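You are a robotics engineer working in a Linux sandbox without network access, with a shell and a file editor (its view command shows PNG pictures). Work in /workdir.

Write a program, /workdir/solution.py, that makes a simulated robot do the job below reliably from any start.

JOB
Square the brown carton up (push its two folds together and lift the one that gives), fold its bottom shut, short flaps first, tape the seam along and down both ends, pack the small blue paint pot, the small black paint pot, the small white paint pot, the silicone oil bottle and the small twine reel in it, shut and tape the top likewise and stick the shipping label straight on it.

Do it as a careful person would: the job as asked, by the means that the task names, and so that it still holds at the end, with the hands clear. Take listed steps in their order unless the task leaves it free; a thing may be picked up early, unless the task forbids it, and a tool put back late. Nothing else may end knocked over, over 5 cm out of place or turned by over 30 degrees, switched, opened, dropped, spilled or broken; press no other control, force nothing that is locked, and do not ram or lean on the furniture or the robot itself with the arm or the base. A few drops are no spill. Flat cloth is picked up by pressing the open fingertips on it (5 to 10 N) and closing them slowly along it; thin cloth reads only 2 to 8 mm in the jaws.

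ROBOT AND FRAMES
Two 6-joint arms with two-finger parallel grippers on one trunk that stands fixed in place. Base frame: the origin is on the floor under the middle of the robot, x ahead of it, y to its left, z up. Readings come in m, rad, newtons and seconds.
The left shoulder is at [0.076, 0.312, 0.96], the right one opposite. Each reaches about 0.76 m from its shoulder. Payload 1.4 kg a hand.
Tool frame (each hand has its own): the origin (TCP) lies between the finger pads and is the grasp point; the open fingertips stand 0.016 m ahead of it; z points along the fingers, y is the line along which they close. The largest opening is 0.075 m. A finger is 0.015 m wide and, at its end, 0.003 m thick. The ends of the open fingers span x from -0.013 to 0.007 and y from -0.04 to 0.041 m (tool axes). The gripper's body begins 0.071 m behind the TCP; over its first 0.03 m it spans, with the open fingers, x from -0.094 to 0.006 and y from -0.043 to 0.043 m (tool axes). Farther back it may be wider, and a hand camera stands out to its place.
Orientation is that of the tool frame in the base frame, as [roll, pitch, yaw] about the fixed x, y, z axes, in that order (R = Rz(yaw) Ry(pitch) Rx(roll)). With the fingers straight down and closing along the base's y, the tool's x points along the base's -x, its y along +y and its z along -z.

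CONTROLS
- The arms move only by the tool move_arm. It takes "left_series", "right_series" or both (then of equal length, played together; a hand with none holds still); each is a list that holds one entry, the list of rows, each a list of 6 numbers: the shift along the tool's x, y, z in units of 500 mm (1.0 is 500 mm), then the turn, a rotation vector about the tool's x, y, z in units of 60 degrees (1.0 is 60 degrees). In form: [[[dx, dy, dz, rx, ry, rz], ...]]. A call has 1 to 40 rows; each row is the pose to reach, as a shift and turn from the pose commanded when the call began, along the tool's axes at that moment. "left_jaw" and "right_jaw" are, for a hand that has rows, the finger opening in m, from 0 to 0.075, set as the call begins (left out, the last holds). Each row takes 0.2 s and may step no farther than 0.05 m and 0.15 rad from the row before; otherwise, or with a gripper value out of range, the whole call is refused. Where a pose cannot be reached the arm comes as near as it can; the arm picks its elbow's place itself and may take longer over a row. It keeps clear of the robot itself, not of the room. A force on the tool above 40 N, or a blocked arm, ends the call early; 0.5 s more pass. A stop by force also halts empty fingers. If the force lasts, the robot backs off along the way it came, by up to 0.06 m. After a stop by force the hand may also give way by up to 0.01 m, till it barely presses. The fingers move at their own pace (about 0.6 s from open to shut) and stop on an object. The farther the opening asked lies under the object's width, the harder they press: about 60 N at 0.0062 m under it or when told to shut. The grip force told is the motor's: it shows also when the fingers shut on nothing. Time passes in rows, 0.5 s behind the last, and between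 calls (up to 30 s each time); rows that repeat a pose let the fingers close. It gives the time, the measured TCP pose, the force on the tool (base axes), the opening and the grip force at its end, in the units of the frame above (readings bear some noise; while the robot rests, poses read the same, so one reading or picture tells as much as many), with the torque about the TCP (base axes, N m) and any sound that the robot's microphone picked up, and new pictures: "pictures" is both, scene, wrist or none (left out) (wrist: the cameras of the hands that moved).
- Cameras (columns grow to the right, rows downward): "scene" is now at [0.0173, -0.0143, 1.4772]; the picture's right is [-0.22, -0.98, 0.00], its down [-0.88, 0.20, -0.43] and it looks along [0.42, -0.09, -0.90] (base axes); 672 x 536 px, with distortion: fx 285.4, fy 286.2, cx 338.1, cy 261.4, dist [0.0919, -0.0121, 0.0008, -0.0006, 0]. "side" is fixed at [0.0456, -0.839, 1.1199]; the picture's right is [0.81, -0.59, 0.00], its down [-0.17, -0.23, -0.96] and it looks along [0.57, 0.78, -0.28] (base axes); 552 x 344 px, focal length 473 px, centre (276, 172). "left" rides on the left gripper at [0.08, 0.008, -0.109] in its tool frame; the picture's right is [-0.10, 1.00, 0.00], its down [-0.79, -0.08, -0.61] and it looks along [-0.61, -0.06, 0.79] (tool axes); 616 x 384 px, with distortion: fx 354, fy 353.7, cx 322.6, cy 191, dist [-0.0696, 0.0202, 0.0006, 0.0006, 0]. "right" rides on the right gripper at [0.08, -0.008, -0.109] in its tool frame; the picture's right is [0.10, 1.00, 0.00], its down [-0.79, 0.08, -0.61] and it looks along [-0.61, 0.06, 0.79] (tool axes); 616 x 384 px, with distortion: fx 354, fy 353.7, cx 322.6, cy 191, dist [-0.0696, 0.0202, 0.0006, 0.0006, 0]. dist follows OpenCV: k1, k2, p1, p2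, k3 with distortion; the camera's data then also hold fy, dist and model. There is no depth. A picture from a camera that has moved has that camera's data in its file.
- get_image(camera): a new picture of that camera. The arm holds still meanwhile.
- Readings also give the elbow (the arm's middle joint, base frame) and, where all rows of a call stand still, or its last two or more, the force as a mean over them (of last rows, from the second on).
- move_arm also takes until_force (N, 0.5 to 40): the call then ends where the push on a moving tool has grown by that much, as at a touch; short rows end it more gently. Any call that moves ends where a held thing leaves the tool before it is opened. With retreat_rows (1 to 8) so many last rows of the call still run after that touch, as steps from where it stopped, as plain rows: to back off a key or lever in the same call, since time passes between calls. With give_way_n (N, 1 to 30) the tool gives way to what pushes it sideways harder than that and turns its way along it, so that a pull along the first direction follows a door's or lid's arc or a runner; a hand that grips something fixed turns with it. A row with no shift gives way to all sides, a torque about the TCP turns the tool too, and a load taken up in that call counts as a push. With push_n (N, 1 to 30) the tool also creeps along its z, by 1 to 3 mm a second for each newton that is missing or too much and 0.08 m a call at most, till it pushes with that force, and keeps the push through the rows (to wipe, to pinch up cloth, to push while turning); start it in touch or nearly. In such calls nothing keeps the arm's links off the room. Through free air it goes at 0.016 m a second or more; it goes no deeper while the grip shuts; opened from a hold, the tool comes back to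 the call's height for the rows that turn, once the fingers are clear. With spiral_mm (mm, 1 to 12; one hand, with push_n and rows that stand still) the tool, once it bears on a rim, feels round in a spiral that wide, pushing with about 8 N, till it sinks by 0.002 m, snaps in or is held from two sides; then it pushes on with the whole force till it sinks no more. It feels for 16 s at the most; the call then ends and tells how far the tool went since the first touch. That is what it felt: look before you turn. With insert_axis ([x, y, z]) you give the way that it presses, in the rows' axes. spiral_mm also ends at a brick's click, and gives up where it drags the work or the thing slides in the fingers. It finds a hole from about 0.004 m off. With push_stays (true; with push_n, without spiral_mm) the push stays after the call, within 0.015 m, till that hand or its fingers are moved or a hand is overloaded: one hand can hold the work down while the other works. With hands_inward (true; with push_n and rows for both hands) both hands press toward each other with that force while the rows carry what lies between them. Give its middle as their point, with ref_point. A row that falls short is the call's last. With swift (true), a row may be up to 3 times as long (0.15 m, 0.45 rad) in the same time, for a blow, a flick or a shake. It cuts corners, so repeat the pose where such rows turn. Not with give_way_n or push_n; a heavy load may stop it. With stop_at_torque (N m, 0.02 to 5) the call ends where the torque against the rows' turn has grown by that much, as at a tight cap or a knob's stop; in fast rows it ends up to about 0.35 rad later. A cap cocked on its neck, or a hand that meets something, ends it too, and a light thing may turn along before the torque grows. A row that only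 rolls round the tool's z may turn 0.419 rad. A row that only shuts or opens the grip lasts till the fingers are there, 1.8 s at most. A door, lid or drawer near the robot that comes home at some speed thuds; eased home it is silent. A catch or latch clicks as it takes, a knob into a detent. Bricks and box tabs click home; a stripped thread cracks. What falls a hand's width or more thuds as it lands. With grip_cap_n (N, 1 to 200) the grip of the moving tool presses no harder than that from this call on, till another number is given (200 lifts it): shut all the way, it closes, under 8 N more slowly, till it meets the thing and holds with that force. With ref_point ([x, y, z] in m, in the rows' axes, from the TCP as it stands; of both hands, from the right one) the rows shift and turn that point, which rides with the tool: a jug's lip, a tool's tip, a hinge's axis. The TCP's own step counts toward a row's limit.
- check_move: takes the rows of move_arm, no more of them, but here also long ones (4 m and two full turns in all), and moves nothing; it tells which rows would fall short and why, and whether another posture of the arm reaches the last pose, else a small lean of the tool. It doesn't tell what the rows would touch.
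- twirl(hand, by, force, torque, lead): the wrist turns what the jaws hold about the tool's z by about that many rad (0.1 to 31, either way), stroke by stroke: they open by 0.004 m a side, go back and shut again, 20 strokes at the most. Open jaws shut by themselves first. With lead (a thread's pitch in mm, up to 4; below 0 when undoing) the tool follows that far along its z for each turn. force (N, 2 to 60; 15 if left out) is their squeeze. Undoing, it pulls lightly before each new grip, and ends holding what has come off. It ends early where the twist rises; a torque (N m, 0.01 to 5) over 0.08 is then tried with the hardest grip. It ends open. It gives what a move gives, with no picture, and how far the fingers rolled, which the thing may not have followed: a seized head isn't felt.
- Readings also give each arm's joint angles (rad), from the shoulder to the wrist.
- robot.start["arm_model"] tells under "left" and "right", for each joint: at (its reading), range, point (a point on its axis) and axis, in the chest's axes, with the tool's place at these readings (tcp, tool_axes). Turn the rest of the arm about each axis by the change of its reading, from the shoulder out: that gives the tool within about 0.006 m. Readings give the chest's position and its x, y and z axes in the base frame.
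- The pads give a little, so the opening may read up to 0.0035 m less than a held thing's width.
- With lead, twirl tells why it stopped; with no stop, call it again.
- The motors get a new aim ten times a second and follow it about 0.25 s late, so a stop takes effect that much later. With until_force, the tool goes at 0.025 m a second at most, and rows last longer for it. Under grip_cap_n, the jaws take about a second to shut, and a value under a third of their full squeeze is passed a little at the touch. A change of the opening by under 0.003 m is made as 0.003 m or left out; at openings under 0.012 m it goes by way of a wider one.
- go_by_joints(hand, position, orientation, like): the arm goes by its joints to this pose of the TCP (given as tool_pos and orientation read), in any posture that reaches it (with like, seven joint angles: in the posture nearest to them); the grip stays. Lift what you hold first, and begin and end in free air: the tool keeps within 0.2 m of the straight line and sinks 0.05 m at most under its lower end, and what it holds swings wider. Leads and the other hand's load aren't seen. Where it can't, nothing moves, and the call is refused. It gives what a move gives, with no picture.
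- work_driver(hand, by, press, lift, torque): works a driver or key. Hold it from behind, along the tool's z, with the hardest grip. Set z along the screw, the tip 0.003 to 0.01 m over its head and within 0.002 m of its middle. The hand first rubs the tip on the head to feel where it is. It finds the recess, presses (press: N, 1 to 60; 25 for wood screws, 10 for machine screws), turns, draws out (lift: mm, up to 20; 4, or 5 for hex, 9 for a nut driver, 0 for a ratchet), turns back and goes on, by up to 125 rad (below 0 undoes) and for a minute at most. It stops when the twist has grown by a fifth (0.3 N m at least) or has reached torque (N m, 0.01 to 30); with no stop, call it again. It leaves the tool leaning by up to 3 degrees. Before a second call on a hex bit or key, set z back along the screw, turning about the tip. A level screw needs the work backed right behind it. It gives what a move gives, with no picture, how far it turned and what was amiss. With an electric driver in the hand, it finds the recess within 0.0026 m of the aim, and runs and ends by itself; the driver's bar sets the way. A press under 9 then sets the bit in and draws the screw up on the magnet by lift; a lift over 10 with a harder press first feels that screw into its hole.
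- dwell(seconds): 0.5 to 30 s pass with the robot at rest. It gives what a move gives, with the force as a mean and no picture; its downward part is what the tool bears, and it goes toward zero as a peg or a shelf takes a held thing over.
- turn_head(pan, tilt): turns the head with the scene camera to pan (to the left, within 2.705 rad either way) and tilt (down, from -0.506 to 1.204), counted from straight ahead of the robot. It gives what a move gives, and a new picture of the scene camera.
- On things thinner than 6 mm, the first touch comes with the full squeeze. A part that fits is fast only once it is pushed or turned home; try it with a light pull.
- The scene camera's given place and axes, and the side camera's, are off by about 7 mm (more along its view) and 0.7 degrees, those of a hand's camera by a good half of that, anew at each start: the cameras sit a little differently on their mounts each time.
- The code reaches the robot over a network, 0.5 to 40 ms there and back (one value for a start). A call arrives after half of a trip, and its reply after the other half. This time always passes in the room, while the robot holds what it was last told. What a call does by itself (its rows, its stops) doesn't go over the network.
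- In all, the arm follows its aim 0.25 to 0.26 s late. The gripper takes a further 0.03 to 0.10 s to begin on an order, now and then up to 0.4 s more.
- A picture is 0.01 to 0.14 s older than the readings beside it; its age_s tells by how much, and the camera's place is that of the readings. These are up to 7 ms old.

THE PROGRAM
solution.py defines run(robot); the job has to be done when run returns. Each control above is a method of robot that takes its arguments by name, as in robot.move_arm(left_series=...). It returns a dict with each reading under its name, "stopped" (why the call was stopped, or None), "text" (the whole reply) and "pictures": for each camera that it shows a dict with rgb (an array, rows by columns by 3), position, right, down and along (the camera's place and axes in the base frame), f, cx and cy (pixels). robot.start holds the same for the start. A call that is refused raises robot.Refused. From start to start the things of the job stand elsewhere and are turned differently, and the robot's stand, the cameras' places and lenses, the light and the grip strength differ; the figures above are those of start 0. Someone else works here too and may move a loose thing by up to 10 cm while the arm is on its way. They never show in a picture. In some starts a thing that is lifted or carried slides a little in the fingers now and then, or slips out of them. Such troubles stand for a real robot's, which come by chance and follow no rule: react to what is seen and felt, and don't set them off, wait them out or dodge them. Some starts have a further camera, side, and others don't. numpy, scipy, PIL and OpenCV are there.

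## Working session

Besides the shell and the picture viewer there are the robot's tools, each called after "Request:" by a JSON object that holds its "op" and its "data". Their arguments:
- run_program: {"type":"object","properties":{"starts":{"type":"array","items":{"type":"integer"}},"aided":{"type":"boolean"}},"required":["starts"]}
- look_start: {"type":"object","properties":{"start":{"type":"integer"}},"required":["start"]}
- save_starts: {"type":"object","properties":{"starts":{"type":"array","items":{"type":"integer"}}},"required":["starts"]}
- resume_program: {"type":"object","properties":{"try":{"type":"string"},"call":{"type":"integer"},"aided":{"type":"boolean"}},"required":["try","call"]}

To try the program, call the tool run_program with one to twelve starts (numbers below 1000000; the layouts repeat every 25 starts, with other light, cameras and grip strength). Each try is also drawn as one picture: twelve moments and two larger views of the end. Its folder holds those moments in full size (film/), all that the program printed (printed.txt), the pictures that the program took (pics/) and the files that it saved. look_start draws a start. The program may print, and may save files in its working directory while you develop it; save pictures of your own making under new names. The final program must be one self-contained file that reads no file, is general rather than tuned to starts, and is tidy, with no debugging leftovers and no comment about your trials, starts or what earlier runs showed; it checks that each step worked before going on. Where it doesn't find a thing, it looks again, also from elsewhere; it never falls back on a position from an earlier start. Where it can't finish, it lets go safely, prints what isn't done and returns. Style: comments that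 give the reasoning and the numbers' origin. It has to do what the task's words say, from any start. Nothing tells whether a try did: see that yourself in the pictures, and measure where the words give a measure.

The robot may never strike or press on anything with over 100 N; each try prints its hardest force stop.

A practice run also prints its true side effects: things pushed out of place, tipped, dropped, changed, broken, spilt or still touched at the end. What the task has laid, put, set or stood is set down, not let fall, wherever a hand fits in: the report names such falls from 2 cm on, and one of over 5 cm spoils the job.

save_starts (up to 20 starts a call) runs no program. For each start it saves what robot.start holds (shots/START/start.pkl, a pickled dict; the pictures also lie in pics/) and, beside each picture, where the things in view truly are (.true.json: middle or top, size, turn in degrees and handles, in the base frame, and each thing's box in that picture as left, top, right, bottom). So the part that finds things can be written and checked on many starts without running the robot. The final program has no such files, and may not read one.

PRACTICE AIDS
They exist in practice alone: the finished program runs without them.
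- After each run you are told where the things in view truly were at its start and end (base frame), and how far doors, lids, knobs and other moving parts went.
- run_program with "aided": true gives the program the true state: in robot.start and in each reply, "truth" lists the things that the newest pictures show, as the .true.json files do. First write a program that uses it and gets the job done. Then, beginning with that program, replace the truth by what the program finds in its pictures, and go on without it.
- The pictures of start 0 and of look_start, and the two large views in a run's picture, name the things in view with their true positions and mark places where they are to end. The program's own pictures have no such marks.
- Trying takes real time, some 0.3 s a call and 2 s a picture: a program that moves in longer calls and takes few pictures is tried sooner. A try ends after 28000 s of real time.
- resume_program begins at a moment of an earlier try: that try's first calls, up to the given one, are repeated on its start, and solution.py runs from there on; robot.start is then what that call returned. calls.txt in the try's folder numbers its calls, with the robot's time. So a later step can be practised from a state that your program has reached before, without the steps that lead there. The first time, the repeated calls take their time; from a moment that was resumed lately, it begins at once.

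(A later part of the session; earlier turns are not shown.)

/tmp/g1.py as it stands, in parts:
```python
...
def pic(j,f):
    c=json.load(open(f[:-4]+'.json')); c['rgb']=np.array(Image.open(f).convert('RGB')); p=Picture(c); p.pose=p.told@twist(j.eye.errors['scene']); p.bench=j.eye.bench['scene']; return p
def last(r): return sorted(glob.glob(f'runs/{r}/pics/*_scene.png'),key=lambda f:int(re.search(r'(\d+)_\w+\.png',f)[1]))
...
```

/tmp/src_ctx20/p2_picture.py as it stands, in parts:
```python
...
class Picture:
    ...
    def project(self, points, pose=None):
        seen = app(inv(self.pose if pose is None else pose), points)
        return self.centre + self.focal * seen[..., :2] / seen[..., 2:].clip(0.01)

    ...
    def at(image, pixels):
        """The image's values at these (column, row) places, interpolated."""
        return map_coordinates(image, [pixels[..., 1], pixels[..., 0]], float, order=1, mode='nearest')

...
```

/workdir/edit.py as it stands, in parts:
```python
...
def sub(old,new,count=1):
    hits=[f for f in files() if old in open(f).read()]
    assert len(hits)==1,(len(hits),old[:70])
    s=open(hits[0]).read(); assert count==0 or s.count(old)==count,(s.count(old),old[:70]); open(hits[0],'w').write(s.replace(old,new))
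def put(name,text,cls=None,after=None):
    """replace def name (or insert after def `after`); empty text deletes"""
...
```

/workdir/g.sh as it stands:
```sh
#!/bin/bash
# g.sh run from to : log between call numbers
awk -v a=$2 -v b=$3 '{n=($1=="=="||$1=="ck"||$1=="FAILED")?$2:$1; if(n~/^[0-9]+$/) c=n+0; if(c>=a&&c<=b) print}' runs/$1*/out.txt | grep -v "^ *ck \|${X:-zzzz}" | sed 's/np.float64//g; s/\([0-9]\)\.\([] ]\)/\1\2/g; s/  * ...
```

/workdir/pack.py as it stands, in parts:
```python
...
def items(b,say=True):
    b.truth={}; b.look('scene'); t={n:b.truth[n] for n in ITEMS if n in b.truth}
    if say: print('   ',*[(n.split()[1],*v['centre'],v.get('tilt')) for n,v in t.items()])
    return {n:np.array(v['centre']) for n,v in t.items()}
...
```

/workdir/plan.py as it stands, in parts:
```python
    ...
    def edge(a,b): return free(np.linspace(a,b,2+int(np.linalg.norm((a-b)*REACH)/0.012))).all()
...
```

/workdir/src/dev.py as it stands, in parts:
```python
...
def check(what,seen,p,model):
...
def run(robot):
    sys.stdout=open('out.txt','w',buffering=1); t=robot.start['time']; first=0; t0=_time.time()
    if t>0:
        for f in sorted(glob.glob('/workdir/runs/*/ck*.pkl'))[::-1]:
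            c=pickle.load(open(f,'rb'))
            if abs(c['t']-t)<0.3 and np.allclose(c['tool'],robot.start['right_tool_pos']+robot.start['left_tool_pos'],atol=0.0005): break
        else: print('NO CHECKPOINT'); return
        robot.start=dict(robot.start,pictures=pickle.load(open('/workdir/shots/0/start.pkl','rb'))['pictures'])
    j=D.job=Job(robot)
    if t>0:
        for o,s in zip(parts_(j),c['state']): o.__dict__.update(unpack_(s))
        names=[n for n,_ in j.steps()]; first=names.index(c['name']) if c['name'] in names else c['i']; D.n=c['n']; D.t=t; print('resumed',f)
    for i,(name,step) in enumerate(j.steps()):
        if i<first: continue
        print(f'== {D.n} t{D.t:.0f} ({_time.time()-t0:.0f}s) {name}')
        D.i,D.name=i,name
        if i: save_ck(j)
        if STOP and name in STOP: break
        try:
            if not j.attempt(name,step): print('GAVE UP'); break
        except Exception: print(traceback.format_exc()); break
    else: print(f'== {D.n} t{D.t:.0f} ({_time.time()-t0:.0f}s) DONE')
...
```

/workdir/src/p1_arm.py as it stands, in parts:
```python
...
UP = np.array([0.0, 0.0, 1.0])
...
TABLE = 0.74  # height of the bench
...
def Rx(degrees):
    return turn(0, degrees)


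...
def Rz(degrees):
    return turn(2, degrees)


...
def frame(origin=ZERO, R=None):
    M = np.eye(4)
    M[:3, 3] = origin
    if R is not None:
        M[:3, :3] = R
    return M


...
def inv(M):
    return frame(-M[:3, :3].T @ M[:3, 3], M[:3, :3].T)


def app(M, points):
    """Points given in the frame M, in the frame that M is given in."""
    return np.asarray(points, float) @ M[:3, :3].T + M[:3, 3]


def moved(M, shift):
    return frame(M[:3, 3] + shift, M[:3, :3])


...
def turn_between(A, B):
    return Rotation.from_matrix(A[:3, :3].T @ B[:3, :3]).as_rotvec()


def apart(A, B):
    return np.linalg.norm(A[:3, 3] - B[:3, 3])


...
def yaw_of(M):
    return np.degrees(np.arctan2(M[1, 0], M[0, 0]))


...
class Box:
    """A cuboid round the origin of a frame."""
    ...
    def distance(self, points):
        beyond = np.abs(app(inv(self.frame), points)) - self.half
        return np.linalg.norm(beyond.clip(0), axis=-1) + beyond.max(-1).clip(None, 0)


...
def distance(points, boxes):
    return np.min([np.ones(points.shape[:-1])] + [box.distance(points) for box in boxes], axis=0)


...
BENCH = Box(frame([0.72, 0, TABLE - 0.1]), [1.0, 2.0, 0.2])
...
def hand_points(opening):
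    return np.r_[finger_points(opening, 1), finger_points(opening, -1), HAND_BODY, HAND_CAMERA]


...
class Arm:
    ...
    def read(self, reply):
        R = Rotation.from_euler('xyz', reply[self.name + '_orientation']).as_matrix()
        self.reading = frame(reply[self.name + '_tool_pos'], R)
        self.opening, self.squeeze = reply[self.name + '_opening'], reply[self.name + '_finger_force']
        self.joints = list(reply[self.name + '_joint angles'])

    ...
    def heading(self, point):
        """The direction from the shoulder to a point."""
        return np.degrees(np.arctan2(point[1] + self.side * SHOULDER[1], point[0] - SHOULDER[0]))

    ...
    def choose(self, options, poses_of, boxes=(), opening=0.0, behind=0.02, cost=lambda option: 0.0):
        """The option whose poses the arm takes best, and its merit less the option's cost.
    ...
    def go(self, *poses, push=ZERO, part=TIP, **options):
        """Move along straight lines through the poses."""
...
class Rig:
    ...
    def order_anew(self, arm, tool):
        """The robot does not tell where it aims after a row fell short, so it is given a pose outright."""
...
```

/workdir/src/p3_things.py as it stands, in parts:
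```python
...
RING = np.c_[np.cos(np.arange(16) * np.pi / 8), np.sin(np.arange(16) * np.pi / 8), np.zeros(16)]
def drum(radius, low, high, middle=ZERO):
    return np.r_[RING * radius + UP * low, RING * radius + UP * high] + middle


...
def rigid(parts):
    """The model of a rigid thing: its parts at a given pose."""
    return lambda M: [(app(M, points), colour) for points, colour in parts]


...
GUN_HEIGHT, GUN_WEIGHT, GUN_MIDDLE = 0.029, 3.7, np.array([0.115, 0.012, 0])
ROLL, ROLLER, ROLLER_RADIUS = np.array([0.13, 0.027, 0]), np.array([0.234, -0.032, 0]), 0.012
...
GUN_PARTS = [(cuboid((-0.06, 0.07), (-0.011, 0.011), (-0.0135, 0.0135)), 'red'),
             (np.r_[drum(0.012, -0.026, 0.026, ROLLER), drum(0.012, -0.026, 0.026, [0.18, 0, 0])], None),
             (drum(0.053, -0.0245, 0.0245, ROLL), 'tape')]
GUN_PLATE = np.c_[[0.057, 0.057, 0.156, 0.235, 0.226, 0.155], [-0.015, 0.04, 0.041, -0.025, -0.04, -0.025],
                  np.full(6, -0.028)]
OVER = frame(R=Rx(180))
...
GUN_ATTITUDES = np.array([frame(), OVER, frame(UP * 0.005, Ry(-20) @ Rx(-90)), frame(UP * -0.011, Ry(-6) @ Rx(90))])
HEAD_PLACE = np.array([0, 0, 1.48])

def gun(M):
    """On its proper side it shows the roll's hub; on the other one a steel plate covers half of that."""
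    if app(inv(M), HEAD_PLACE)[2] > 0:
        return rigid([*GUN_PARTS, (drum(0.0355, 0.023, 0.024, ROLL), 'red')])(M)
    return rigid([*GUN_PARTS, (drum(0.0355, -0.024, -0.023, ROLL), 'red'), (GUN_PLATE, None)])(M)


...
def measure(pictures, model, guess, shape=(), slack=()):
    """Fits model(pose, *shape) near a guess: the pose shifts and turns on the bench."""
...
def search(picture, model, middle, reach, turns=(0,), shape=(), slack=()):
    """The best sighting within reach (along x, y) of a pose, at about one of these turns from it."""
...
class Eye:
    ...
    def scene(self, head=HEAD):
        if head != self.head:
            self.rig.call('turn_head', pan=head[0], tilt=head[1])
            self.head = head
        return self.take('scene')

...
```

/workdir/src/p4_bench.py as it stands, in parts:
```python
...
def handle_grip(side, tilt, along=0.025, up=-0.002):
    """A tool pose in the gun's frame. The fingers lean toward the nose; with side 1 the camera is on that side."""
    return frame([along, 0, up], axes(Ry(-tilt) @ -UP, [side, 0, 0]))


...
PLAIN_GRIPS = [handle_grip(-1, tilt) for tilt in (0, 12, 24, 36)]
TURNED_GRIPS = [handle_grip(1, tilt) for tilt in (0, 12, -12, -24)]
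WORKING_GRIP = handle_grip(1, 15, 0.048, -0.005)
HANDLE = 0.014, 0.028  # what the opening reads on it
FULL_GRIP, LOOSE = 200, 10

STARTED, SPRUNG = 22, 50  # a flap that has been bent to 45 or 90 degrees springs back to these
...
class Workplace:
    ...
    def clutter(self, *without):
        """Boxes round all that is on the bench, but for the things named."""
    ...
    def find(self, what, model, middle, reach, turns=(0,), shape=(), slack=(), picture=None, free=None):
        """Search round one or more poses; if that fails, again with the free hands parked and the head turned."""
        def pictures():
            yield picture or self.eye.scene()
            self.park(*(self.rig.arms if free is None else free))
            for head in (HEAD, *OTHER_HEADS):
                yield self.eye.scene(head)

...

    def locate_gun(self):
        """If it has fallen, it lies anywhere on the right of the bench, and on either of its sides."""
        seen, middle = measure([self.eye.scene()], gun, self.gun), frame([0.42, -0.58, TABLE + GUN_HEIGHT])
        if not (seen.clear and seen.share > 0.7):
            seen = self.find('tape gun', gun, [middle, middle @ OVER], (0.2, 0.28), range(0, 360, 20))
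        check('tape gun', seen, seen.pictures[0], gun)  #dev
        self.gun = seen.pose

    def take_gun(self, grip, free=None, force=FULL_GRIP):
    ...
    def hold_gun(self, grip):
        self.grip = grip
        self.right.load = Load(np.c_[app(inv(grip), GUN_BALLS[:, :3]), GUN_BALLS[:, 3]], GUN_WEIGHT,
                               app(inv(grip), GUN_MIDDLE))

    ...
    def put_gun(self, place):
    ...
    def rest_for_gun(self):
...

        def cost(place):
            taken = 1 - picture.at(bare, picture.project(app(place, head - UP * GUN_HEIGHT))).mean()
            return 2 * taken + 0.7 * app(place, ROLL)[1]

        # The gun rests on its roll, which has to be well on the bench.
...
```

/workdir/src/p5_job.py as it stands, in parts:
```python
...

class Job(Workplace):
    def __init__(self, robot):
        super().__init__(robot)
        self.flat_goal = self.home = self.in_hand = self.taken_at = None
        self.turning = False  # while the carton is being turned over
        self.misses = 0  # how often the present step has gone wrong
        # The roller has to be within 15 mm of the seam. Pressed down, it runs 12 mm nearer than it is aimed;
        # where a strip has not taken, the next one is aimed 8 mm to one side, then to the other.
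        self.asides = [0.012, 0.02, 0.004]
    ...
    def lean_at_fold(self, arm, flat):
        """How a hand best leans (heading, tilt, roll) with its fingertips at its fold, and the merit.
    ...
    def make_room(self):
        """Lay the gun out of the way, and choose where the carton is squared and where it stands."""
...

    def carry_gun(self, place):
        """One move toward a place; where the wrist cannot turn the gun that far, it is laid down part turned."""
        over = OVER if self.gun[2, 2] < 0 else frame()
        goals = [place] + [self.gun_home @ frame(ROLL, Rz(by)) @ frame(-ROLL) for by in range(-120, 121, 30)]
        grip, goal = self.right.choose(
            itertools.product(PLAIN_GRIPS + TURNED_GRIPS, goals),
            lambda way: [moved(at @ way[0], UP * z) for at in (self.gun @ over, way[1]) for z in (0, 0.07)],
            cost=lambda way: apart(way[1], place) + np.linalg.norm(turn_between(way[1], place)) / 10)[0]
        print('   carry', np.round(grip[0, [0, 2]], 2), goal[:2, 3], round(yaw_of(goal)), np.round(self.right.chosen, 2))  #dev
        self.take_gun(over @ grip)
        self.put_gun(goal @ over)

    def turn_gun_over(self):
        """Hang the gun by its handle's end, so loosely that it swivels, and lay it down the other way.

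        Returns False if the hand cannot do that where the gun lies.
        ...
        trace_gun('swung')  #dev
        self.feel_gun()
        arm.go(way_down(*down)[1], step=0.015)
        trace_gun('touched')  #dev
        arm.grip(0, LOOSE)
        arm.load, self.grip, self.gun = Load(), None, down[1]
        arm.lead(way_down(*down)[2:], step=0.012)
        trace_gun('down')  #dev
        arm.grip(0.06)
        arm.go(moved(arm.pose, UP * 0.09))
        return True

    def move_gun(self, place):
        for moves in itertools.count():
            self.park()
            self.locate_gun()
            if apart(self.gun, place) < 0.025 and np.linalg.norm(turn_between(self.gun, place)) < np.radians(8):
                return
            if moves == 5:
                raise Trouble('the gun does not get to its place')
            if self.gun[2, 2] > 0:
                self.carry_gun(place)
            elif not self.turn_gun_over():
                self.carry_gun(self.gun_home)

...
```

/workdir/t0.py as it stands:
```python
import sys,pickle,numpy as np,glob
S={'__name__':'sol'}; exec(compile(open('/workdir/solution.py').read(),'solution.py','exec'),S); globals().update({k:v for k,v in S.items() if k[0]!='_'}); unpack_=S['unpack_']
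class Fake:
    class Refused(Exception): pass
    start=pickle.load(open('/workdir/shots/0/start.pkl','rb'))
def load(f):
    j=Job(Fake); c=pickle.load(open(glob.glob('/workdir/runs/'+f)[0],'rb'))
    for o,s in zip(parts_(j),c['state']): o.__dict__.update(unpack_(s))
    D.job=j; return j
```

```bash
cd /workdir && cat > /tmp/e.py <<'E'
from edit import *
put('gun','''def gun(M):
    """On its proper side it shows the roll's hub; on the other one a steel plate covers half of that."""
    side = np.sign(app(inv(M), HEAD_PLACE)[2])
    plate = GUN_PLATE if side < 0 else np.tile(ROLLER, (len(GUN_PLATE), 1))
    return rigid([*GUN_PARTS, (drum(0.0355, 0.023 * side, 0.024 * side, ROLL), 'red'), (plate, None)])(M)
''')
put('locate_gun','''    def locate_gun(self):
        """If it has fallen, it is anywhere on the right of the bench, and in any of its attitudes."""
        seen, middle = measure([self.eye.scene()], gun, self.gun), frame([0.4, -0.56, TABLE + GUN_HEIGHT])
        if not (seen.clear and seen.share > 0.75):
            seen = self.find('tape gun', gun, middle @ GUN_ATTITUDES, (0.24, 0.4), range(0, 360, 20))
        check('tape gun', seen, seen.pictures[0], gun)  #dev
        self.gun = seen.pose
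''',cls='Workplace')
sub("HANDLE = 0.014, 0.028","HANDLE = 0.014, 0.03")
sub('''        arm.grip(0.06)
        arm.go(moved(pose, UP * 0.09))

    def rest_for_gun''','''        arm.grip(0.06)
        clear = pose @ frame([0, 0, -0.04])
        arm.go(clear, moved(clear, UP * 0.05))

    def rest_for_gun''')
put('carry_gun','''    def carry_gun(self, place):
        """One move toward a place; where the wrist cannot turn the gun that far, it is laid down part turned."""
        roll = max((0, 180, 90, -90), key=lambda roll: self.gun[2, :3] @ Rx(roll)[:, 2])
        # A gun that stands is set down leaning by 45 degrees, well past its balance, to settle on its proper side.
        over, down = frame(R=Rx(roll)), {0: frame(), 180: OVER, 90: frame(UP * 0.045, Rx(-45)),
                                         -90: frame(UP * 0.02, Rx(45))}[roll]
        goals = [place] + [self.gun_home @ frame(ROLL, Rz(by)) @ frame(-ROLL) for by in range(-120, 121, 30)]
        grip, goal = self.right.choose(
            itertools.product(PLAIN_GRIPS + TURNED_GRIPS, goals),
            lambda way: [moved(at @ over @ way[0], UP * z) for at in (self.gun, way[1] @ down) for z in (0, 0.07)],
            cost=lambda way: apart(way[1], place) + np.linalg.norm(turn_between(way[1], place)) / 10)[0]
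        print('   carry', roll, np.round(grip[0, [0, 2]], 2), goal[:2, 3], round(yaw_of(goal)), np.round(self.right.chosen, 2))  #dev
        self.take_gun(over @ grip)
        self.put_gun(goal @ down)
''',cls='Job')
sub("            if self.gun[2, 2] > 0:\n                self.carry_gun(place)","            if self.gun[2, 2] > -0.5:\n                self.carry_gun(place)")
sub('''        else: print('NO CHECKPOINT'); return
''','''        else:
            if not BASE: print('NO CHECKPOINT'); return
            f=glob.glob('/workdir/runs/'+BASE)[0]; c=pickle.load(open(f,'rb')); c['loose']=1
        start=robot.start
''')
sub('''D.t=t; print('resumed',f)
''','''D.t=t; print('resumed',f)
        if 'loose' in c:
            j.eye.head=None
            for a in j.rig.arms: a.read(start); j.rig.order_anew(a,a.reading)
''')
E
PYTHONPATH=. python /tmp/e.py; cat build.py; sed -n '930,950p' runs/136_start104/calls.txt | cut -c1-120; cat > /tmp/g2.py <<'E'
exec(open('t0.py').read())
for ck,cases in (('136_start104/ck0911.pkl',[(0.466,-0.751,79,2),(0.466,-0.751,79,3),(0.4,-0.6,0,2),(0.4,-0.6,-60,2),(0.4,-0.6,160,3)]),('136_start113/ck09*.pkl',[(0.2,-0.775,1,0)]),('136_start121/ck02*.pkl',[(0.336,-0.89,56,0),(0.336,-0.89,78,1)])):
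    j=load(ck); print('home',j.gun_home[:2,3],yaw_of(j.gun_home),'rest',j.gun_rest[:2,3],yaw_of(j.gun_rest),'edge',j.edge)
    j.take_gun=lambda *a,**k:None; j.put_gun=lambda p:setattr(j,'gun',p)
    for x,y,h,a in cases:
        j.gun=frame([x,y,TABLE+GUN_HEIGHT],Rz(h))@GUN_ATTITUDES[a]; print(x,y,h,a)
        j.carry_gun(j.gun_rest)
E
python build.py VERBOSE=1 RETRY=1; python /tmp/g2.py
```

```text
"""build.py final | build.py [VERBOSE=1] [STOP='name'] [RETRY=1] [KEEP=1]"""
import sys,glob,re
text='\n'.join(re.sub(r'^from p\d\w+ import \*  #dev\n','',open(f).read()) for f in sorted(glob.glob('/workdir/src/p[0-9]*.py')))
if sys.argv[1:]==['final']: text=''.join(l for l in text.splitlines(True) if not l.rstrip().endswith('#dev'))
else: text+='\nVERBOSE=0; STOP=None; RETRY=0; KEEP=0; CANTS=0\n'+'\n'.join(sys.argv[1:])+'\n'+open('/workdir/src/dev.py').read()
open('/workdir/solution.py','w').write(text); compile(text,'solution.py','exec'); print(len(text.splitlines()),'lines')
930 1508.4 s move_arm
931 1510.1 s move_arm
932 1512.5 s move_arm
933 1520.1 s move_arm
934 1521.2 s move_arm
935 1522.3 s move_arm
936 1523.1 s move_arm
937 1524.4 s move_arm
938 1528.6 s move_arm
939 1534.1 s move_arm
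940 1534.2 s get_image
941 1534.4 s get_image
942 1539.9 s move_arm
943 1539.9 s get_image
944 1545.4 s move_arm
945 1545.5 s get_image
946 1545.7 s get_image
947 1559.5 s get_image
948 1574.1 s turn_head
949 1574.1 s get_image
950 1590.5 s turn_head
2749 lines
home [ 0.395 -0.585] 4.655851754948262 rest [ 0.22 -0.75] 0.0 edge 0.27500000000000013
0.466 -0.751 79 2
   carry 90 [ 0.91 -0.41] [ 0.393 -0.516] -25 [-0.94  0.12]
0.466 -0.751 79 3
   carry -90 [ 0.91 -0.41] [ 0.22 -0.75] 0 [-0.6   0.12]
0.4 -0.6 0 2
   carry 90 [-0.98  0.21] [ 0.393 -0.516] -25 [0.38 0.12]
0.4 -0.6 -60 2
   carry 90 [-0.98  0.21] [ 0.393 -0.516] -25 [0.38 0.12]
0.4 -0.6 160 3
   carry -90 [1. 0.] [ 0.22 -0.75] 0 [0.27 0.12]Traceback (most recent call last):
  File "/tmp/g2.py", line 3, in <module>
    j=load(ck); print('home',j.gun_home[:2,3],yaw_of(j.gun_home),'rest',j.gun_rest[:2,3],yaw_of(j.gun_rest),'edge',j.edge)
  File "<string>", line 7, in load
IndexError: list index out of range
```

```bash
cd /workdir && cat > /tmp/g3.py <<'E'
exec(open('t0.py').read())
j=load('136_start104/ck0911.pkl'); arm=j.right
rng=np.random.default_rng(0)
HEADB=[Box(frame([0.13,0.027,0]),[0.1,0.1,0.05]),Box(frame([0.2,-0.01,0]),[0.09,0.06,0.055])]
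def grips(over,leans,alongs):
    G=[]
    for side,tilt,lean,along in itertools.product((-1,1),range(-48,49,12),leans,alongs):
        g=frame(R=Rx(lean))@handle_grip(side,tilt,along)
        if distance(app(over@g,hand_points(0.06)),HEADB).min()>0.005: G.append(g)
    return G
for a,roll in ((0,0),(1,180),(2,90),(3,-90)):
    over=frame(R=Rx(roll)); sets={'now':PLAIN_GRIPS+TURNED_GRIPS,'tilts':grips(over,(0,),(0.025,)),'tilts+end':grips(over,(0,),(0.025,-0.02)),'lean':grips(over,(0,-15,15),(0.025,)),'all':grips(over,(0,-20,20),(0.025,-0.02))}
    res={k:[] for k in sets}
    for n in range(150):
        M=frame([rng.uniform(0.32,0.54),rng.uniform(-0.8,-0.5),TABLE+GUN_HEIGHT],Rz(rng.uniform(-40,140)))@frame(-ROLL)@GUN_ATTITUDES[a]
        if n==0: M=frame([0.466,-0.751,TABLE+GUN_HEIGHT],Rz(79))@GUN_ATTITUDES[a]
        for k,G in sets.items():
            arm.choose(G,lambda g:[moved(M@over@g,UP*z) for z in (0,0.07)],[BENCH],0.06,behind=-0.02); res[k].append(arm.chosen[0]>0.02 and arm.chosen[1]>0)
    print(a,{k:(len(sets[k]),round(np.mean(v),2),bool(v[0])) for k,v in res.items()})
E
python /tmp/g3.py
```

```text
0 {'now': (8, np.float64(0.56), False), 'tilts': (12, np.float64(0.56), False), 'tilts+end': (25, np.float64(0.56), False), 'lean': (35, np.float64(0.66), True), 'all': (74, np.float64(0.71), True)}
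1 {'now': (8, np.float64(0.57), False), 'tilts': (12, np.float64(0.57), False), 'tilts+end': (25, np.float64(0.58), False), 'lean': (35, np.float64(0.71), True), 'all': (74, np.float64(0.75), True)}
2 {'now': (8, np.float64(0.45), False), 'tilts': (13, np.float64(0.46), False), 'tilts+end': (27, np.float64(0.47), False), 'lean': (37, np.float64(0.57), False), 'all': (77, np.float64(0.6), False)}
3 {'now': (8, np.float64(0.5), False), 'tilts': (8, np.float64(0.42), False), 'tilts+end': (18, np.float64(0.43), False), 'lean': (24, np.float64(0.51), False), 'all': (52, np.float64(0.57), False)}
```

```bash
cd /workdir && cat > /tmp/g3.py <<'E'
exec(open('t0.py').read())
j=load('136_start104/ck0911.pkl'); arm=j.right
rng=np.random.default_rng(0)
def grips(leans,base=PLAIN_GRIPS+TURNED_GRIPS): return [frame(UP*abs(l)/7000,Rx(l))@g for g in base for l in leans]
more=PLAIN_GRIPS+TURNED_GRIPS+[handle_grip(1,24),handle_grip(1,36),handle_grip(-1,-12)]
far=[handle_grip(s,t,0.045) for s,t in ((-1,0),(-1,12),(-1,24),(-1,36),(1,0),(1,12),(1,24),(1,-12),(1,-24))]
sets={'now':grips([0]),'18':grips([0,18,-18]),'35':grips([0,18,-18,35,-35]),'35more':grips([0,18,-18,35,-35],more),'35far':grips([0,18,-18,35,-35],far)}
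for a,roll in ((0,0),(1,180),(2,90),(3,-90)):
    over=frame(R=Rx(roll)); res={k:[] for k in sets}; bad=[]
    for n in range(150):
        M=frame([rng.uniform(0.32,0.54),rng.uniform(-0.8,-0.5),TABLE+GUN_HEIGHT],Rz(rng.uniform(-40,140)))@frame(-ROLL)@GUN_ATTITUDES[a]
        if n==0: M=frame([0.466,-0.751,TABLE+GUN_HEIGHT],Rz(79))@GUN_ATTITUDES[a]
        if n==1: M=frame([0.336,-0.89,TABLE+GUN_HEIGHT],Rz(56))@GUN_ATTITUDES[a]
        for k,G in sets.items():
            arm.choose(G,lambda g:[moved(M@over@g,UP*z) for z in (0,0.07)],[],0.06); res[k].append(round(arm.chosen[0],2))
        if res['35'][-1]<0.02: bad.append((round(np.hypot(M[0,3]-0.06,M[1,3]+0.3),2),round(yaw_of(M)-arm.heading(M[:3,3]))))
    print(a,{k:(float(round(np.mean(np.array(v)>0.02),2)),float(v[0]),float(v[1])) for k,v in res.items()})
    if a==0: print([(float(a),b) for a,b in sorted(bad)])
E
python /tmp/g3.py
```

```text
0 {'now': (0.55, -0.5, -0.94), '18': (0.68, 0.42, -0.38), '35': (0.79, 0.26, 0.22), '35more': (0.79, 0.26, 0.22), '35far': (0.81, 0.46, 0.39)}
[(0.63, 172), (0.63, 179), (0.65, 176), (0.66, 168), (0.66, 171), (0.67, 146), (0.68, 167), (0.68, 175), (0.68, 181), (0.69, 106), (0.69, 139), (0.69, 139), (0.69, 175), (0.69, 178), (0.7, 138), (0.7, 153), (0.71, 140), (0.71, 148), (0.71, 153), (0.71, 156), (0.71, 164), (0.71, 175), (0.72, 124), (0.72, 181), (0.73, 185), (0.75, 145), (0.76, 154), (0.76, 154), (0.77, 141), (0.78, 144), (0.79, 162)]
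1 {'now': (0.57, -0.5, -0.94), '18': (0.71, 0.42, -0.38), '35': (0.81, 0.26, 0.22), '35more': (0.81, 0.26, 0.22), '35far': (0.86, 0.46, 0.39)}
2 {'now': (0.45, -0.94, -1.35), '18': (0.58, -0.44, -0.77), '35': (0.71, 0.46, -0.26), '35more': (0.72, 0.46, 0.14), '35far': (0.75, 0.22, 0.01)}
3 {'now': (0.49, -0.6, -1.03), '18': (0.68, 0.23, -0.47), '35': (0.79, 0.55, 0.43), '35more': (0.79, 0.55, 0.43), '35far': (0.81, 0.29, 0.24)}
```

```bash
cd /workdir && cat > /tmp/e.py <<'E'
from edit import *
put('carry_gun','''    def carry_gun(self, place):
        """One move toward a place; where the wrist cannot turn the gun that far, it is laid down part turned."""
        roll = max((0, 180, 90, -90), key=lambda roll: self.gun[2, :3] @ Rx(roll)[:, 2])
        # A gun that stands is set down leaning by 45 degrees, well past its balance, to settle on its proper side.
        over, down = frame(R=Rx(roll)), {0: frame(), 180: OVER, 90: frame(UP * 0.045, Rx(-45)),
                                         -90: frame(UP * 0.02, Rx(45))}[roll]
        goals = [place] + [self.gun_home @ frame(ROLL, Rz(by)) @ frame(-ROLL) for by in range(-120, 121, 30)]

        def taking(grip, lean):
            # A lean across the fingers gains reach; as they shut, the handle rocks into line with them.
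            return over @ frame(UP * abs(lean) / 7000, Rx(lean)) @ grip

        def poses(grip, lean, goal):
            return [moved(pose, UP * z) for pose in (self.gun @ taking(grip, lean), goal @ down @ over @ grip)
                    for z in (0, 0.07)]

        grip, lean, goal = self.right.choose(
            itertools.product(PLAIN_GRIPS + TURNED_GRIPS, (0, 12, -12, 24, -24, 35, -35), goals),
            lambda way: poses(*way),
            cost=lambda way: abs(way[1]) / 100 + apart(way[2], place) + np.linalg.norm(turn_between(way[2], place)) / 10)[0]
        print('   carry', roll, lean, np.round(grip[0, [0, 2]], 2), goal[:2, 3], round(yaw_of(goal)), np.round(self.right.chosen, 2))  #dev
        self.take_gun(taking(grip, lean))
        self.hold_gun(over @ grip)
        self.put_gun(goal @ down)
''',cls='Job')
sub('''        def cost(place):
            taken = 1 - picture.at(bare, picture.project(app(place, head - UP * GUN_HEIGHT))).mean()
            return 2 * taken + 0.7 * app(place, ROLL)[1]
''','''        def taken(place, points):
            return 1 - picture.at(bare, picture.project(app(place, points - UP * GUN_HEIGHT))).mean()

        def cost(place):
            # With 50 mm of bench all round its roll, a knock does not send it over the edge.
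            return 2 * taken(place, head) + MARG * taken(place, RING * 0.1 + ROLL) + 0.7 * app(place, ROLL)[1]
''')
sub("FULL_GRIP, LOOSE = 200, 10","FULL_GRIP, LOOSE = 200, 10\nMARG=0.3")
E
PYTHONPATH=. python /tmp/e.py; sed -i 's/CANTS=0/CANTS=0; BASE=None/' build.py; python build.py VERBOSE=1 RETRY=1; sed -i "s#136_start113/ck09\*#136_start113/ck08*#" /tmp/g2.py; sed -i 's/j.take_gun=lambda/j.hold_gun=lambda g:None; j.take_gun=lambda/' /tmp/g2.py; python /tmp/g2.py; ls runs/136_start121/ck*; sed -n '312,324p' runs/136_start121/calls.txt; grep -h "^  rest" runs/13[0-9]_*/out.txt | cut -c1-200 | head -20
```

```text
2763 lines
home [ 0.395 -0.585] 4.655851754948262 rest [ 0.22 -0.75] 0.0 edge 0.27500000000000013
0.466 -0.751 79 2
   carry 90 -35 [ 0.91 -0.41] [ 0.553 -0.418] -115 [0.46 0.11]
0.466 -0.751 79 3
   carry -90 -35 [ 0.98 -0.21] [ 0.22 -0.75] 0 [0.16 0.11]
0.4 -0.6 0 2
   carry 90 0 [-0.98  0.21] [ 0.393 -0.516] -25 [0.38 0.12]
0.4 -0.6 -60 2
   carry 90 0 [-0.98  0.21] [ 0.393 -0.516] -25 [0.38 0.12]
0.4 -0.6 160 3
   carry -90 0 [1. 0.] [ 0.22 -0.75] 0 [0.27 0.12]
home [ 0.358 -0.486] -10.471461864503723 rest [ 0.22 -0.75] 0.0 edge 0.2420000000000001
0.2 -0.775 1 0
   carry 0 0 [-0.98  0.21] [ 0.22 -0.75] 0 [0.23 0.1 ]
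home [ 0.399 -0.482] 6.044257330494921 rest [ 0.22 -0.77] 10.0 edge 0.27800000000000014
0.336 -0.89 56 0
   carry 0 -35 [ 0.98 -0.21] [ 0.22 -0.77] 10 [0.21 0.1 ]
0.336 -0.89 78 1
   carry 180 -35 [ 0.91 -0.41] [ 0.22 -0.77] 10 [0.04 0.1 ]
runs/136_start121/ck0037.pkl
runs/136_start121/ck0057.pkl
runs/136_start121/ck0092.pkl
runs/136_start121/ck0109.pkl
runs/136_start121/ck0158.pkl
runs/136_start121/ck0211.pkl
runs/136_start121/ck0265.pkl
runs/136_start121/ck0266.pkl
312 455.2 s move_arm
313 457.7 s move_arm
314 460.3 s move_arm
315 461.1 s move_arm
316 462.0 s move_arm
317 462.7 s move_arm
318 464.3 s move_arm
319 465.8 s move_arm
320 468.4 s move_arm
321 473.9 s move_arm
322 473.9 s get_image
323 474.1 s get_image
324 479.1 s move_arm
  rest [ 0.22 -0.75] 0 flat [ 0.49 -0.24] -10 ((-70, 42, -90), array([0.326, 0.016])) ((62, 45, 90), array([0.541, 0.021])) home [ 0.455 -0.225]
  rest [ 0.22 -0.75] 0 flat [ 0.46 -0.21] 0 ((-70, 42, -90), array([0.984, 0.015])) ((62, 45, 90), array([0.309, 0.031])) home [ 0.455 -0.225]
  rest [ 0.22 -0.77] 15 flat [ 0.49  -0.195] 0 ((-80, 42, -90), array([0.763, 0.017])) ((62, 45, 90), array([0.247, 0.049])) home [ 0.455 -0.225]
  rest [ 0.26 -0.77] 0 flat [ 0.46  -0.195] 0 ((-70, 42, -90), array([1.021, 0.015])) ((62, 45, 90), array([0.35 , 0.046])) home [ 0.455 -0.225]
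  rest [ 0.22 -0.77] 10 flat [ 0.49 -0.18] 0 ((-80, 42, -90), array([0.813, 0.017])) ((62, 45, 90), array([0.399, 0.06 ])) home [ 0.455 -0.225]
  rest [ 0.22 -0.75] 0 flat [ 0.49 -0.24] -10 ((-70, 42, -90), array([0.334, 0.016])) ((62, 45, 90), array([0.483, 0.023])) home [ 0.455 -0.225]
  rest [ 0.22 -0.75] 0 flat [ 0.49 -0.18] 0 ((-80, 42, -90), array([0.808, 0.017])) ((62, 45, 90), array([0.277, 0.06 ])) home [ 0.455 -0.225]
  rest [ 0.28 -0.75] 5 flat [ 0.49 -0.18] 0 ((-80, 42, -90), array([0.82 , 0.016])) ((62, 45, 90), array([0.402, 0.036])) home [ 0.455 -0.225]
  rest [ 0.24 -0.75] 0 flat [ 0.49 -0.18] 0 ((-80, 42, -90), array([0.807, 0.017])) ((62, 45, 90), array([0.357, 0.051])) home [ 0.455 -0.225]
  rest [ 0.22 -0.75] 0 flat [ 0.49  -0.195] 0 ((-80, 42, -90), array([0.748, 0.017])) ((62, 45, 90), array([0.205, 0.059])) home [ 0.455 -0.225]
  rest [ 0.22 -0.77] 10 flat [ 0.49 -0.18] 0 ((-80, 42, -90), array([0.818, 0.017])) ((62, 45, 90), array([0.384, 0.061])) home [ 0.455 -0.225]
  rest [ 0.3  -0.75] 15 flat [ 0.49 -0.18] 0 ((-80, 42, -90), array([0.827, 0.017])) ((62, 45, 90), array([0.31 , 0.017])) home [ 0.455 -0.225]
```

```bash
cd /workdir && cat > /tmp/e.py <<'E'
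from edit import *
sub('''            lambda way: poses(*way),
            cost=lambda way: abs(way[1]) / 100''','''            lambda way: poses(*way), self.clutter('gun', 'handle'),
            cost=lambda way: abs(way[1]) / 100''')
E
PYTHONPATH=. python /tmp/e.py; python build.py VERBOSE=1 RETRY=1; python /tmp/g2.py | head -3; cat > /tmp/g4.py <<'E'
exec(open('/tmp/g1.py').read().split("if __name__")[0])
seen={}
for f in sorted(glob.glob('runs/*/ck0037.pkl')):
    r=f.split('/')[1]; seen[int(r.split('start')[1])%25]=r
for L,r in sorted(seen.items()):
    try:
        j=load(r+'/ck0037.pkl'); f=[f for f in last(r) if int(re.search(r'(\d+)_\w+\.png',f)[1])>=34][0]; p=pic(j,f)
    except Exception as e: print(L,r,e); continue
    j.eye.scene=lambda *a:p; j.park=lambda *a:None
    def mg(place): j.gun=place
    j.move_gun=mg; S['VERBOSE']=0; out=[]
    for m in (0,0.3):
        S['MARG']=m; j.gun_rest=None; j.gun=j.gun_home; j.make_room(); l,mer=j.lean_at_fold(j.right,j.flat_goal)
        out.append(f"roll {app(j.gun_rest,ROLL)[:2].round(2)} y{yaw_of(j.gun_rest):.0f} flat {j.flat_goal[:2,3].round(2)} {yaw_of(j.flat_goal):.0f} {l[:2]} {np.round(j.right.chosen,3)}")
    print(L,f'e{j.edge:.2f}',' | '.join(out))
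E
python /tmp/g4.py
```

```text
2763 lines
home [ 0.395 -0.585] 4.655851754948262 rest [ 0.22 -0.75] 0.0 edge 0.27500000000000013
0.466 -0.751 79 2
   carry 90 -35 [-1.  0.] [ 0.393 -0.516] -25 [-0.11  0.12]
1 e0.33 roll [ 0.4 -0.7] y10 flat [ 0.49 -0.18] 0 (62, 45) [0.403 0.032] | roll [ 0.43 -0.69] y5 flat [ 0.49 -0.18] 0 (62, 45) [0.403 0.032]
2 e0.33 roll [ 0.4  -0.72] y10 flat [ 0.43 -0.28] -10 (26, 45) [0.717 0.008] | roll [ 0.5  -0.67] y15 flat [ 0.43 -0.3 ] -10 (53, 45) [0.509 0.016]
3 e0.23 roll [ 0.35 -0.72] y0 flat [ 0.43 -0.25] 20 (26, 45) [0.279 0.045] | roll [ 0.37 -0.72] y0 flat [ 0.43 -0.25] 20 (26, 45) [0.279 0.037]
4 e0.28 roll [ 0.35 -0.72] y0 flat [ 0.49 -0.24] -10 (62, 45) [0.541 0.023] | roll [ 0.36 -0.71] y15 flat [ 0.49 -0.24] 0 (53, 38) [0.293 0.019]
5 e0.28 roll [ 0.35 -0.72] y0 flat [ 0.46 -0.21] 0 (62, 45) [0.309 0.03 ] | roll [ 0.38 -0.7 ] y10 flat [ 0.43 -0.19] 0 (62, 45) [0.45  0.026]
6 e0.23 roll [ 0.34 -0.71] y15 flat [ 0.49 -0.19] 0 (62, 45) [0.247 0.047] | roll [ 0.37 -0.69] y5 flat [ 0.49 -0.19] 0 (62, 45) [0.247 0.036]
7 e0.29 roll [ 0.39 -0.74] y0 flat [ 0.46 -0.19] 0 (62, 45) [0.35  0.047] | roll [ 0.43 -0.73] y5 flat [ 0.46 -0.19] 0 (62, 45) [0.35  0.038]
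8 e0.22 roll [ 0.34 -0.72] y10 flat [ 0.49 -0.18] 0 (62, 45) [0.399 0.058] | roll [ 0.35 -0.69] y25 flat [ 0.49 -0.18] 0 (62, 45) [0.399 0.046]
9 e0.29 roll [ 0.37 -0.73] y5 flat [ 0.49 -0.25] 10 (26, 45) [0.522 0.031] | roll [ 0.43 -0.69] y5 flat [ 0.43 -0.3 ] -20 (53, 45) [0.744 0.019]
10 e0.23 roll [ 0.34 -0.71] y15 flat [ 0.49 -0.18] 0 (62, 45) [0.328 0.052] | roll [ 0.35 -0.68] y0 flat [ 0.49 -0.18] 0 (62, 45) [0.328 0.044]
11 e0.30 roll [ 0.37 -0.7 ] y0 flat [ 0.49 -0.25] 10 (26, 45) [0.508 0.017] | roll [ 0.4  -0.68] y10 flat [ 0.43 -0.27] -20 (35, 45) [0.782 0.021]
12 e0.27 roll [ 0.35 -0.72] y0 flat [ 0.49 -0.24] -10 (62, 45) [0.483 0.023] | roll [ 0.39 -0.7 ] y0 flat [ 0.49 -0.24] -10 (35, 45) [0.756 0.015]
13 e0.24 roll [ 0.35 -0.72] y0 flat [ 0.49 -0.18] 0 (62, 45) [0.277 0.058] | roll [ 0.38 -0.69] y15 flat [ 0.49 -0.18] 0 (62, 45) [0.277 0.035]
14 e0.32 roll [ 0.41 -0.71] y5 flat [ 0.49 -0.18] 0 (62, 45) [0.402 0.038] | roll [ 0.42 -0.68] y10 flat [ 0.49 -0.18] 0 (62, 45) [0.402 0.021]
15 e0.29 roll [ 0.37 -0.72] y0 flat [ 0.49 -0.18] 0 (62, 45) [0.357 0.051] | roll [ 0.44 -0.66] y10 flat [ 0.49 -0.18] -10 (62, 45) [0.67  0.019]
16 e0.23 roll [ 0.35 -0.72] y0 flat [ 0.49 -0.19] 0 (62, 45) [0.205 0.049] | roll [ 0.35 -0.72] y0 flat [ 0.49 -0.19] 0 (62, 45) [0.205 0.049]
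17 e0.37 roll [ 0.44 -0.7 ] y10 flat [ 0.46 -0.24] -10 (44, 45) [0.724 0.017] | roll [ 0.48 -0.67] y15 flat [ 0.46 -0.24] -10 (26, 45) [0.801 0.026]
18 e0.33 roll [ 0.41 -0.71] y5 flat [ 0.49 -0.25] -10 (26, 45) [0.821 0.017] | roll [ 0.43 -0.66] y20 flat [ 0.49 -0.19] 20 (26, 45) [0.221 0.023]
19 e0.23 roll [ 0.35 -0.71] y5 flat [ 0.4  -0.33] -20 (26, 45) [0.782 0.009] | roll [ 0.35 -0.71] y5 flat [ 0.4  -0.33] -20 (26, 45) [0.782 0.009]
20 e0.25 roll [ 0.35 -0.71] y5 flat [ 0.49 -0.28] 10 (26, 45) [0.182 0.017] | roll [ 0.37 -0.7 ] y0 flat [ 0.46 -0.22] 20 (26, 45) [0.294 0.05 ]
21 e0.28 roll [ 0.34 -0.72] y10 flat [ 0.49 -0.18] 0 (62, 45) [0.384 0.058] | roll [ 0.38 -0.7 ] y10 flat [ 0.49 -0.18] 0 (62, 45) [0.384 0.034]
22 e0.35 roll [ 0.42 -0.69] y15 flat [ 0.49 -0.18] 0 (62, 45) [0.31  0.021] | roll [ 0.47 -0.64] y20 flat [ 0.46 -0.18] -10 (62, 45) [0.72  0.016]
```

```bash
cd /workdir && cat > /tmp/e.py <<'E'
from edit import *
sub('''        def taken(place, points):
            return 1 - picture.at(bare, picture.project(app(place, points - UP * GUN_HEIGHT))).mean()

        def cost(place):
            # With 50 mm of bench all round its roll, a knock does not send it over the edge.
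            return 2 * taken(place, head) + MARG * taken(place, RING * 0.1 + ROLL) + 0.7 * app(place, ROLL)[1]
''','''        def cost(place):
            taken = 1 - picture.at(bare, picture.project(app(place, head - UP * GUN_HEIGHT))).mean()
            return 2 * taken + 0.7 * app(place, ROLL)[1]
''')
sub("\nMARG=0.3","")
E
PYTHONPATH=. python /tmp/e.py && python build.py VERBOSE=2 RETRY=1 "BASE='136_start121/ck0266.pkl'" "STOP=('turn the carton round for the rest of the bottom seam',)"; X="lost\|^(\|droop" W=200 ./g.sh 136_start116 590 690 | head -70
```

```text
2761 lines
 590 see blue paint pot [0.342 0.036] -1 0.97 0.92 0.6 e [-7 6] 0 
 grasp right [0.252 0.018]
 596 grip r [-1 0 41] o36 F[0 0 1]
 599 C [0.427 -0.226] 5 [92 1 1 -9 -2] 1.00 0.81 0.6 e [-3 5] lb=94 bt=-6 lw=88
 606 in r [34 -75 53] o36 F[1 -1 -0]
== 609 t980 (851s) pack the black paint pot
 610 C [0.428 -0.232] 5 [92 2 0 -10 -3] 1.00 0.90 0.6 e 
 611 see black paint pot [0.395 0.175] 0 1.00 0.84 1.4 e [-12 2] 0 
 611 see white paint pot [0.413 0.099] 0 1.00 0.87 1.6 e [-6 3] 0 
 611 see oil bottle [0.315 0.209] 0 1.00 0.67 1.3 e [-5 4] 0 
 611 see twine reel [0.328 0.118] 0 1.00 0.81 0.9 e [-7 2] 0 
 612 see black paint pot [0.395 0.175] 0 1.00 0.84 1.4 e [-12 2] 0 
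 615 see black paint pot [0.394 0.176] -1 0.93 0.81 0.6 e [-13 3] 0 
 grasp right [0.249 0.007]
 621 grip r [5 3 45] o37 F[1 0 3]
 624 UNSURE carton [0.43 -0.231] 5 [92 2 0 -10 -3] 0.04 0.17 6.2 e [50 -129] fb=90 lb=91 bt=-3 lw=88
 624 C [0.373 -0.1] 59 [92 2 0 -8 -3] 1.00 0.85 0.8 e [-6 2] fb=90 lb=91 bt=-3 lw=88
 626 C [0.372 -0.1] 59 [93 2 0 -8 -3] 0.96 0.66 0.9 e [-8 2] lb=91 bt=-3 lw=88
 633 in r [-32 -76 53] o37 F[2 1 -0]
== 636 t1027 (886s) pack the white paint pot
 637 C [0.372 -0.1] 59 [93 3 -0 -7 -4] 0.98 0.83 0.9 e 
 638 C [0.372 -0.1] 59 [92 3 -1 -7 -4] 0.99 0.83 0.9 e 
 SHORT 639 left hand out of reach, approached as far as the arm can row 40 (row 40: the arm would meet the robot's body; short by 0.016 m and 0.07 rad)
 SHORT 641 left hand out of reach, approached as far as the arm can row 1 (row 1: the arm would meet the robot's body; short by 0.018 m and 0.087 rad)
 SHORT 643 left hand out of reach, approached as far as the arm can row 1 (row 1: the arm would meet the robot's body; short by 0.016 m and 0.07 rad)
Could not pack the white paint pot: a move ended early: row 1 (row 1: the arm would meet the robot's body; short by 0.016 m and 0.07 rad.
FAILED 644 ['<lambda>:2543', 'pack:2267', 'place_carton:2691', 'place_carton:2465', 'wring:2407', 'approach:1265', 'hover:2403', 'travel:461', 'play:522', 'play:522', 'play:515']
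 SHORT 647 left hand out of reach, approached as far as the arm can row 2 (row 2: the arm would meet the robot's body; short by 0.014 m and 0.0 rad)
 654 C [0.372 -0.1] 59 [92 3 -1 -7 -4] 0.99 0.83 0.9 e 
 flaps [6 0 -7 -4] bb=90 fb=90 lb=90 bt=-3 lw=88
 659 C [0.372 -0.1] 59 [92 5 -1 -7 -4] 1.00 0.83 0.9 e 
 660 C [0.372 -0.1] 59 [92 4 -1 -7 -4] 0.99 0.83 0.8 e 
 SHORT 661 left hand out of reach, approached as far as the arm can row 35 (row 35: the arm would meet the robot's body; short by 0.008 m and 0.052 rad)
 SHORT 663 left hand out of reach, approached as far as the arm can row 1 (row 1: the arm would meet the robot's body; short by 0.012 m and 0.087 rad)
 SHORT 665 left hand out of reach, approached as far as the arm can row 1 (row 1: the arm would meet the robot's body; short by 0.012 m and 0.087 rad)
Could not pack the white paint pot: a move ended early: row 1 (row 1: the arm would meet the robot's body; short by 0.012 m and 0.087 rad.
FAILED 666 ['<lambda>:2543', 'pack:2267', 'place_carton:2691', 'place_carton:2465', 'wring:2407', 'approach:1265', 'hover:2403', 'travel:461', 'play:522', 'play:522', 'play:515']
 SHORT 669 left hand out of reach, approached as far as the arm can row 1 (row 1: the arm would meet the robot's body; short by 0.013 m and 0.0 rad)
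The left arm may aim some millimetres off: go_by_joints was refused: it found no way there; nothing moved.
 675 C [0.372 -0.1] 59 [92 4 -1 -7 -4] 0.99 0.83 0.9 e 
 flaps [6 0 -7 -4] bb=90 fb=90 lb=90 bt=-3 lw=88
 680 C [0.372 -0.101] 59 [93 5 -1 -7 -4] 0.99 0.83 0.9 e 
 681 C [0.371 -0.1] 59 [92 4 -1 -7 -5] 0.99 0.83 0.9 e 
 SHORT 682 left hand out of reach, approached as far as the arm can row 35 (row 35: the arm would meet the robot's body; short by 0.031 m and 0.105 rad)
 685 C [0.368 -0.105] 64 [92 4 -1 -6 -4] 0.94 0.73 1.1 e [-6 4] rb=94 bt=-3 lw=88
 SHORT 686 left hand out of reach, approached as far as the arm can row 1 (row 1: the arm would meet the robot's body; short by 0.01 m and 0.035 rad)
 SHORT 688 left hand out of reach, approached as far as the arm can row 1 (row 1: the arm would meet the robot's body; short by 0.012 m and 0.035 rad)
 SHORT 690 left hand out of reach, approached as far as the arm can row 1 (row 1: the arm would meet the robot's body; short by 0.012 m and 0.035 rad)
Could not pack the white paint pot: a move ended early: row 1 (row 1: the arm would meet the robot's body; short by 0.012 m and 0.035 rad.
```

Request:
{"op": "resume_program", "data": {"try": "136_start121", "call": 321, "aided": true}}

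```text
start 121: the program ran to its end; ended at 720 s after 152 calls; force stops 0; side effects: none; picture: runs/137_start121/film.png
truly, at the start (base frame, m): brown carton middle [0.48, -0.1, 0.742], turned -93.0 degrees; small blue paint pot middle [0.421, 0.317, 0.776], turned -82.0 degrees; brown carton inside top [0.436, -0.098, 0.821], turned -93.0 degrees; small black paint pot middle [0.442, 0.242, 0.776], turned -74.0 degrees; small white paint pot middle [0.464, 0.167, 0.776], turned -66.0 degrees; silicone oil bottle middle [0.353, 0.263, 0.783], turned -74.0 degrees; small twine reel middle [0.378, 0.176, 0.772], turned 106.0 degrees; shipping label middle [0.609, 0.17, 0.815], turned -64.0 degrees; brown carton left bottom flap middle [0.396, -0.068, 0.748], turned to 0.0 degrees (shut 90.0, open 0.0); brown carton front bottom flap middle [0.39, -0.096, 0.742], turned to 0.0 degrees (shut 90.0, open 0.0); brown carton back bottom flap middle [0.383, -0.25, 0.751], turned to 0.0 degrees (shut 90.0, open 0.0); brown carton left wall middle [0.482, -0.072, 0.748], turned to 2.0 degrees (shut 90.0, open 0.0); brown carton right bottom flap middle [0.386, -0.278, 0.744], turned to -0.0 degrees (shut 90.0, open 0.0); brown carton back wall middle [0.473, -0.254, 0.751], turned to 178.0 degrees (shut 90.0, open 0.0); brown carton right wall middle [0.472, -0.282, 0.744], turned to 2.0 degrees (shut 90.0, open 0.0); brown carton left top flap middle [0.568, -0.076, 0.748], turned to 0.0 degrees (shut 90.0, open 0.0)
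truly, at the end (base frame, m): brown carton middle [0.404, -0.22, 0.869], turned -83.0 degrees; small blue paint pot middle [0.421, 0.317, 0.776], turned -82.0 degrees; brown carton inside top [0.482, -0.21, 0.914], turned -83.0 degrees; small black paint pot middle [0.442, 0.242, 0.776], turned -74.0 degrees; small white paint pot middle [0.464, 0.167, 0.776], turned -66.0 degrees; silicone oil bottle middle [0.353, 0.263, 0.783], turned -74.0 degrees; small twine reel middle [0.378, 0.176, 0.772], turned 106.0 degrees; shipping label middle [0.609, 0.17, 0.815], turned -64.0 degrees
truly, parts that move: brown carton left bottom flap turns from 90 (shut) to 0 (open) degrees: 0 at the start, 0 to 171.3 on the way, 96.2 at the end; brown carton front bottom flap turns from 90 (shut) to 0 (open) degrees: 0 at the start, -5.4 to 90.5 on the way, 53.4 at the end; brown carton back bottom flap turns from 90 (shut) to 0 (open) degrees: 0 at the start, -25.3 to 90.5 on the way, 53.3 at the end; brown carton left wall turns from 90 (shut) to 0 (open) degrees: 2 at the start, 2 to 135 on the way, 87.5 at the end; brown carton right bottom flap turns from 90 (shut) to 0 (open) degrees: -0 at the start, -0 to 171.1 on the way, 97.1 at the end; brown carton back wall turns from 90 (shut) to 0 (open) degrees: 178 at the start, 45 to 178 on the way, 92.5 at the end; brown carton right wall turns from 90 (shut) to 0 (open) degrees: 2 at the start, 2 to 135 on the way, 87.5 at the end; brown carton left top flap turns from 90 (shut) to 0 (open) degrees: 0 at the start, 0 to 0 on the way, -0 at the end
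```

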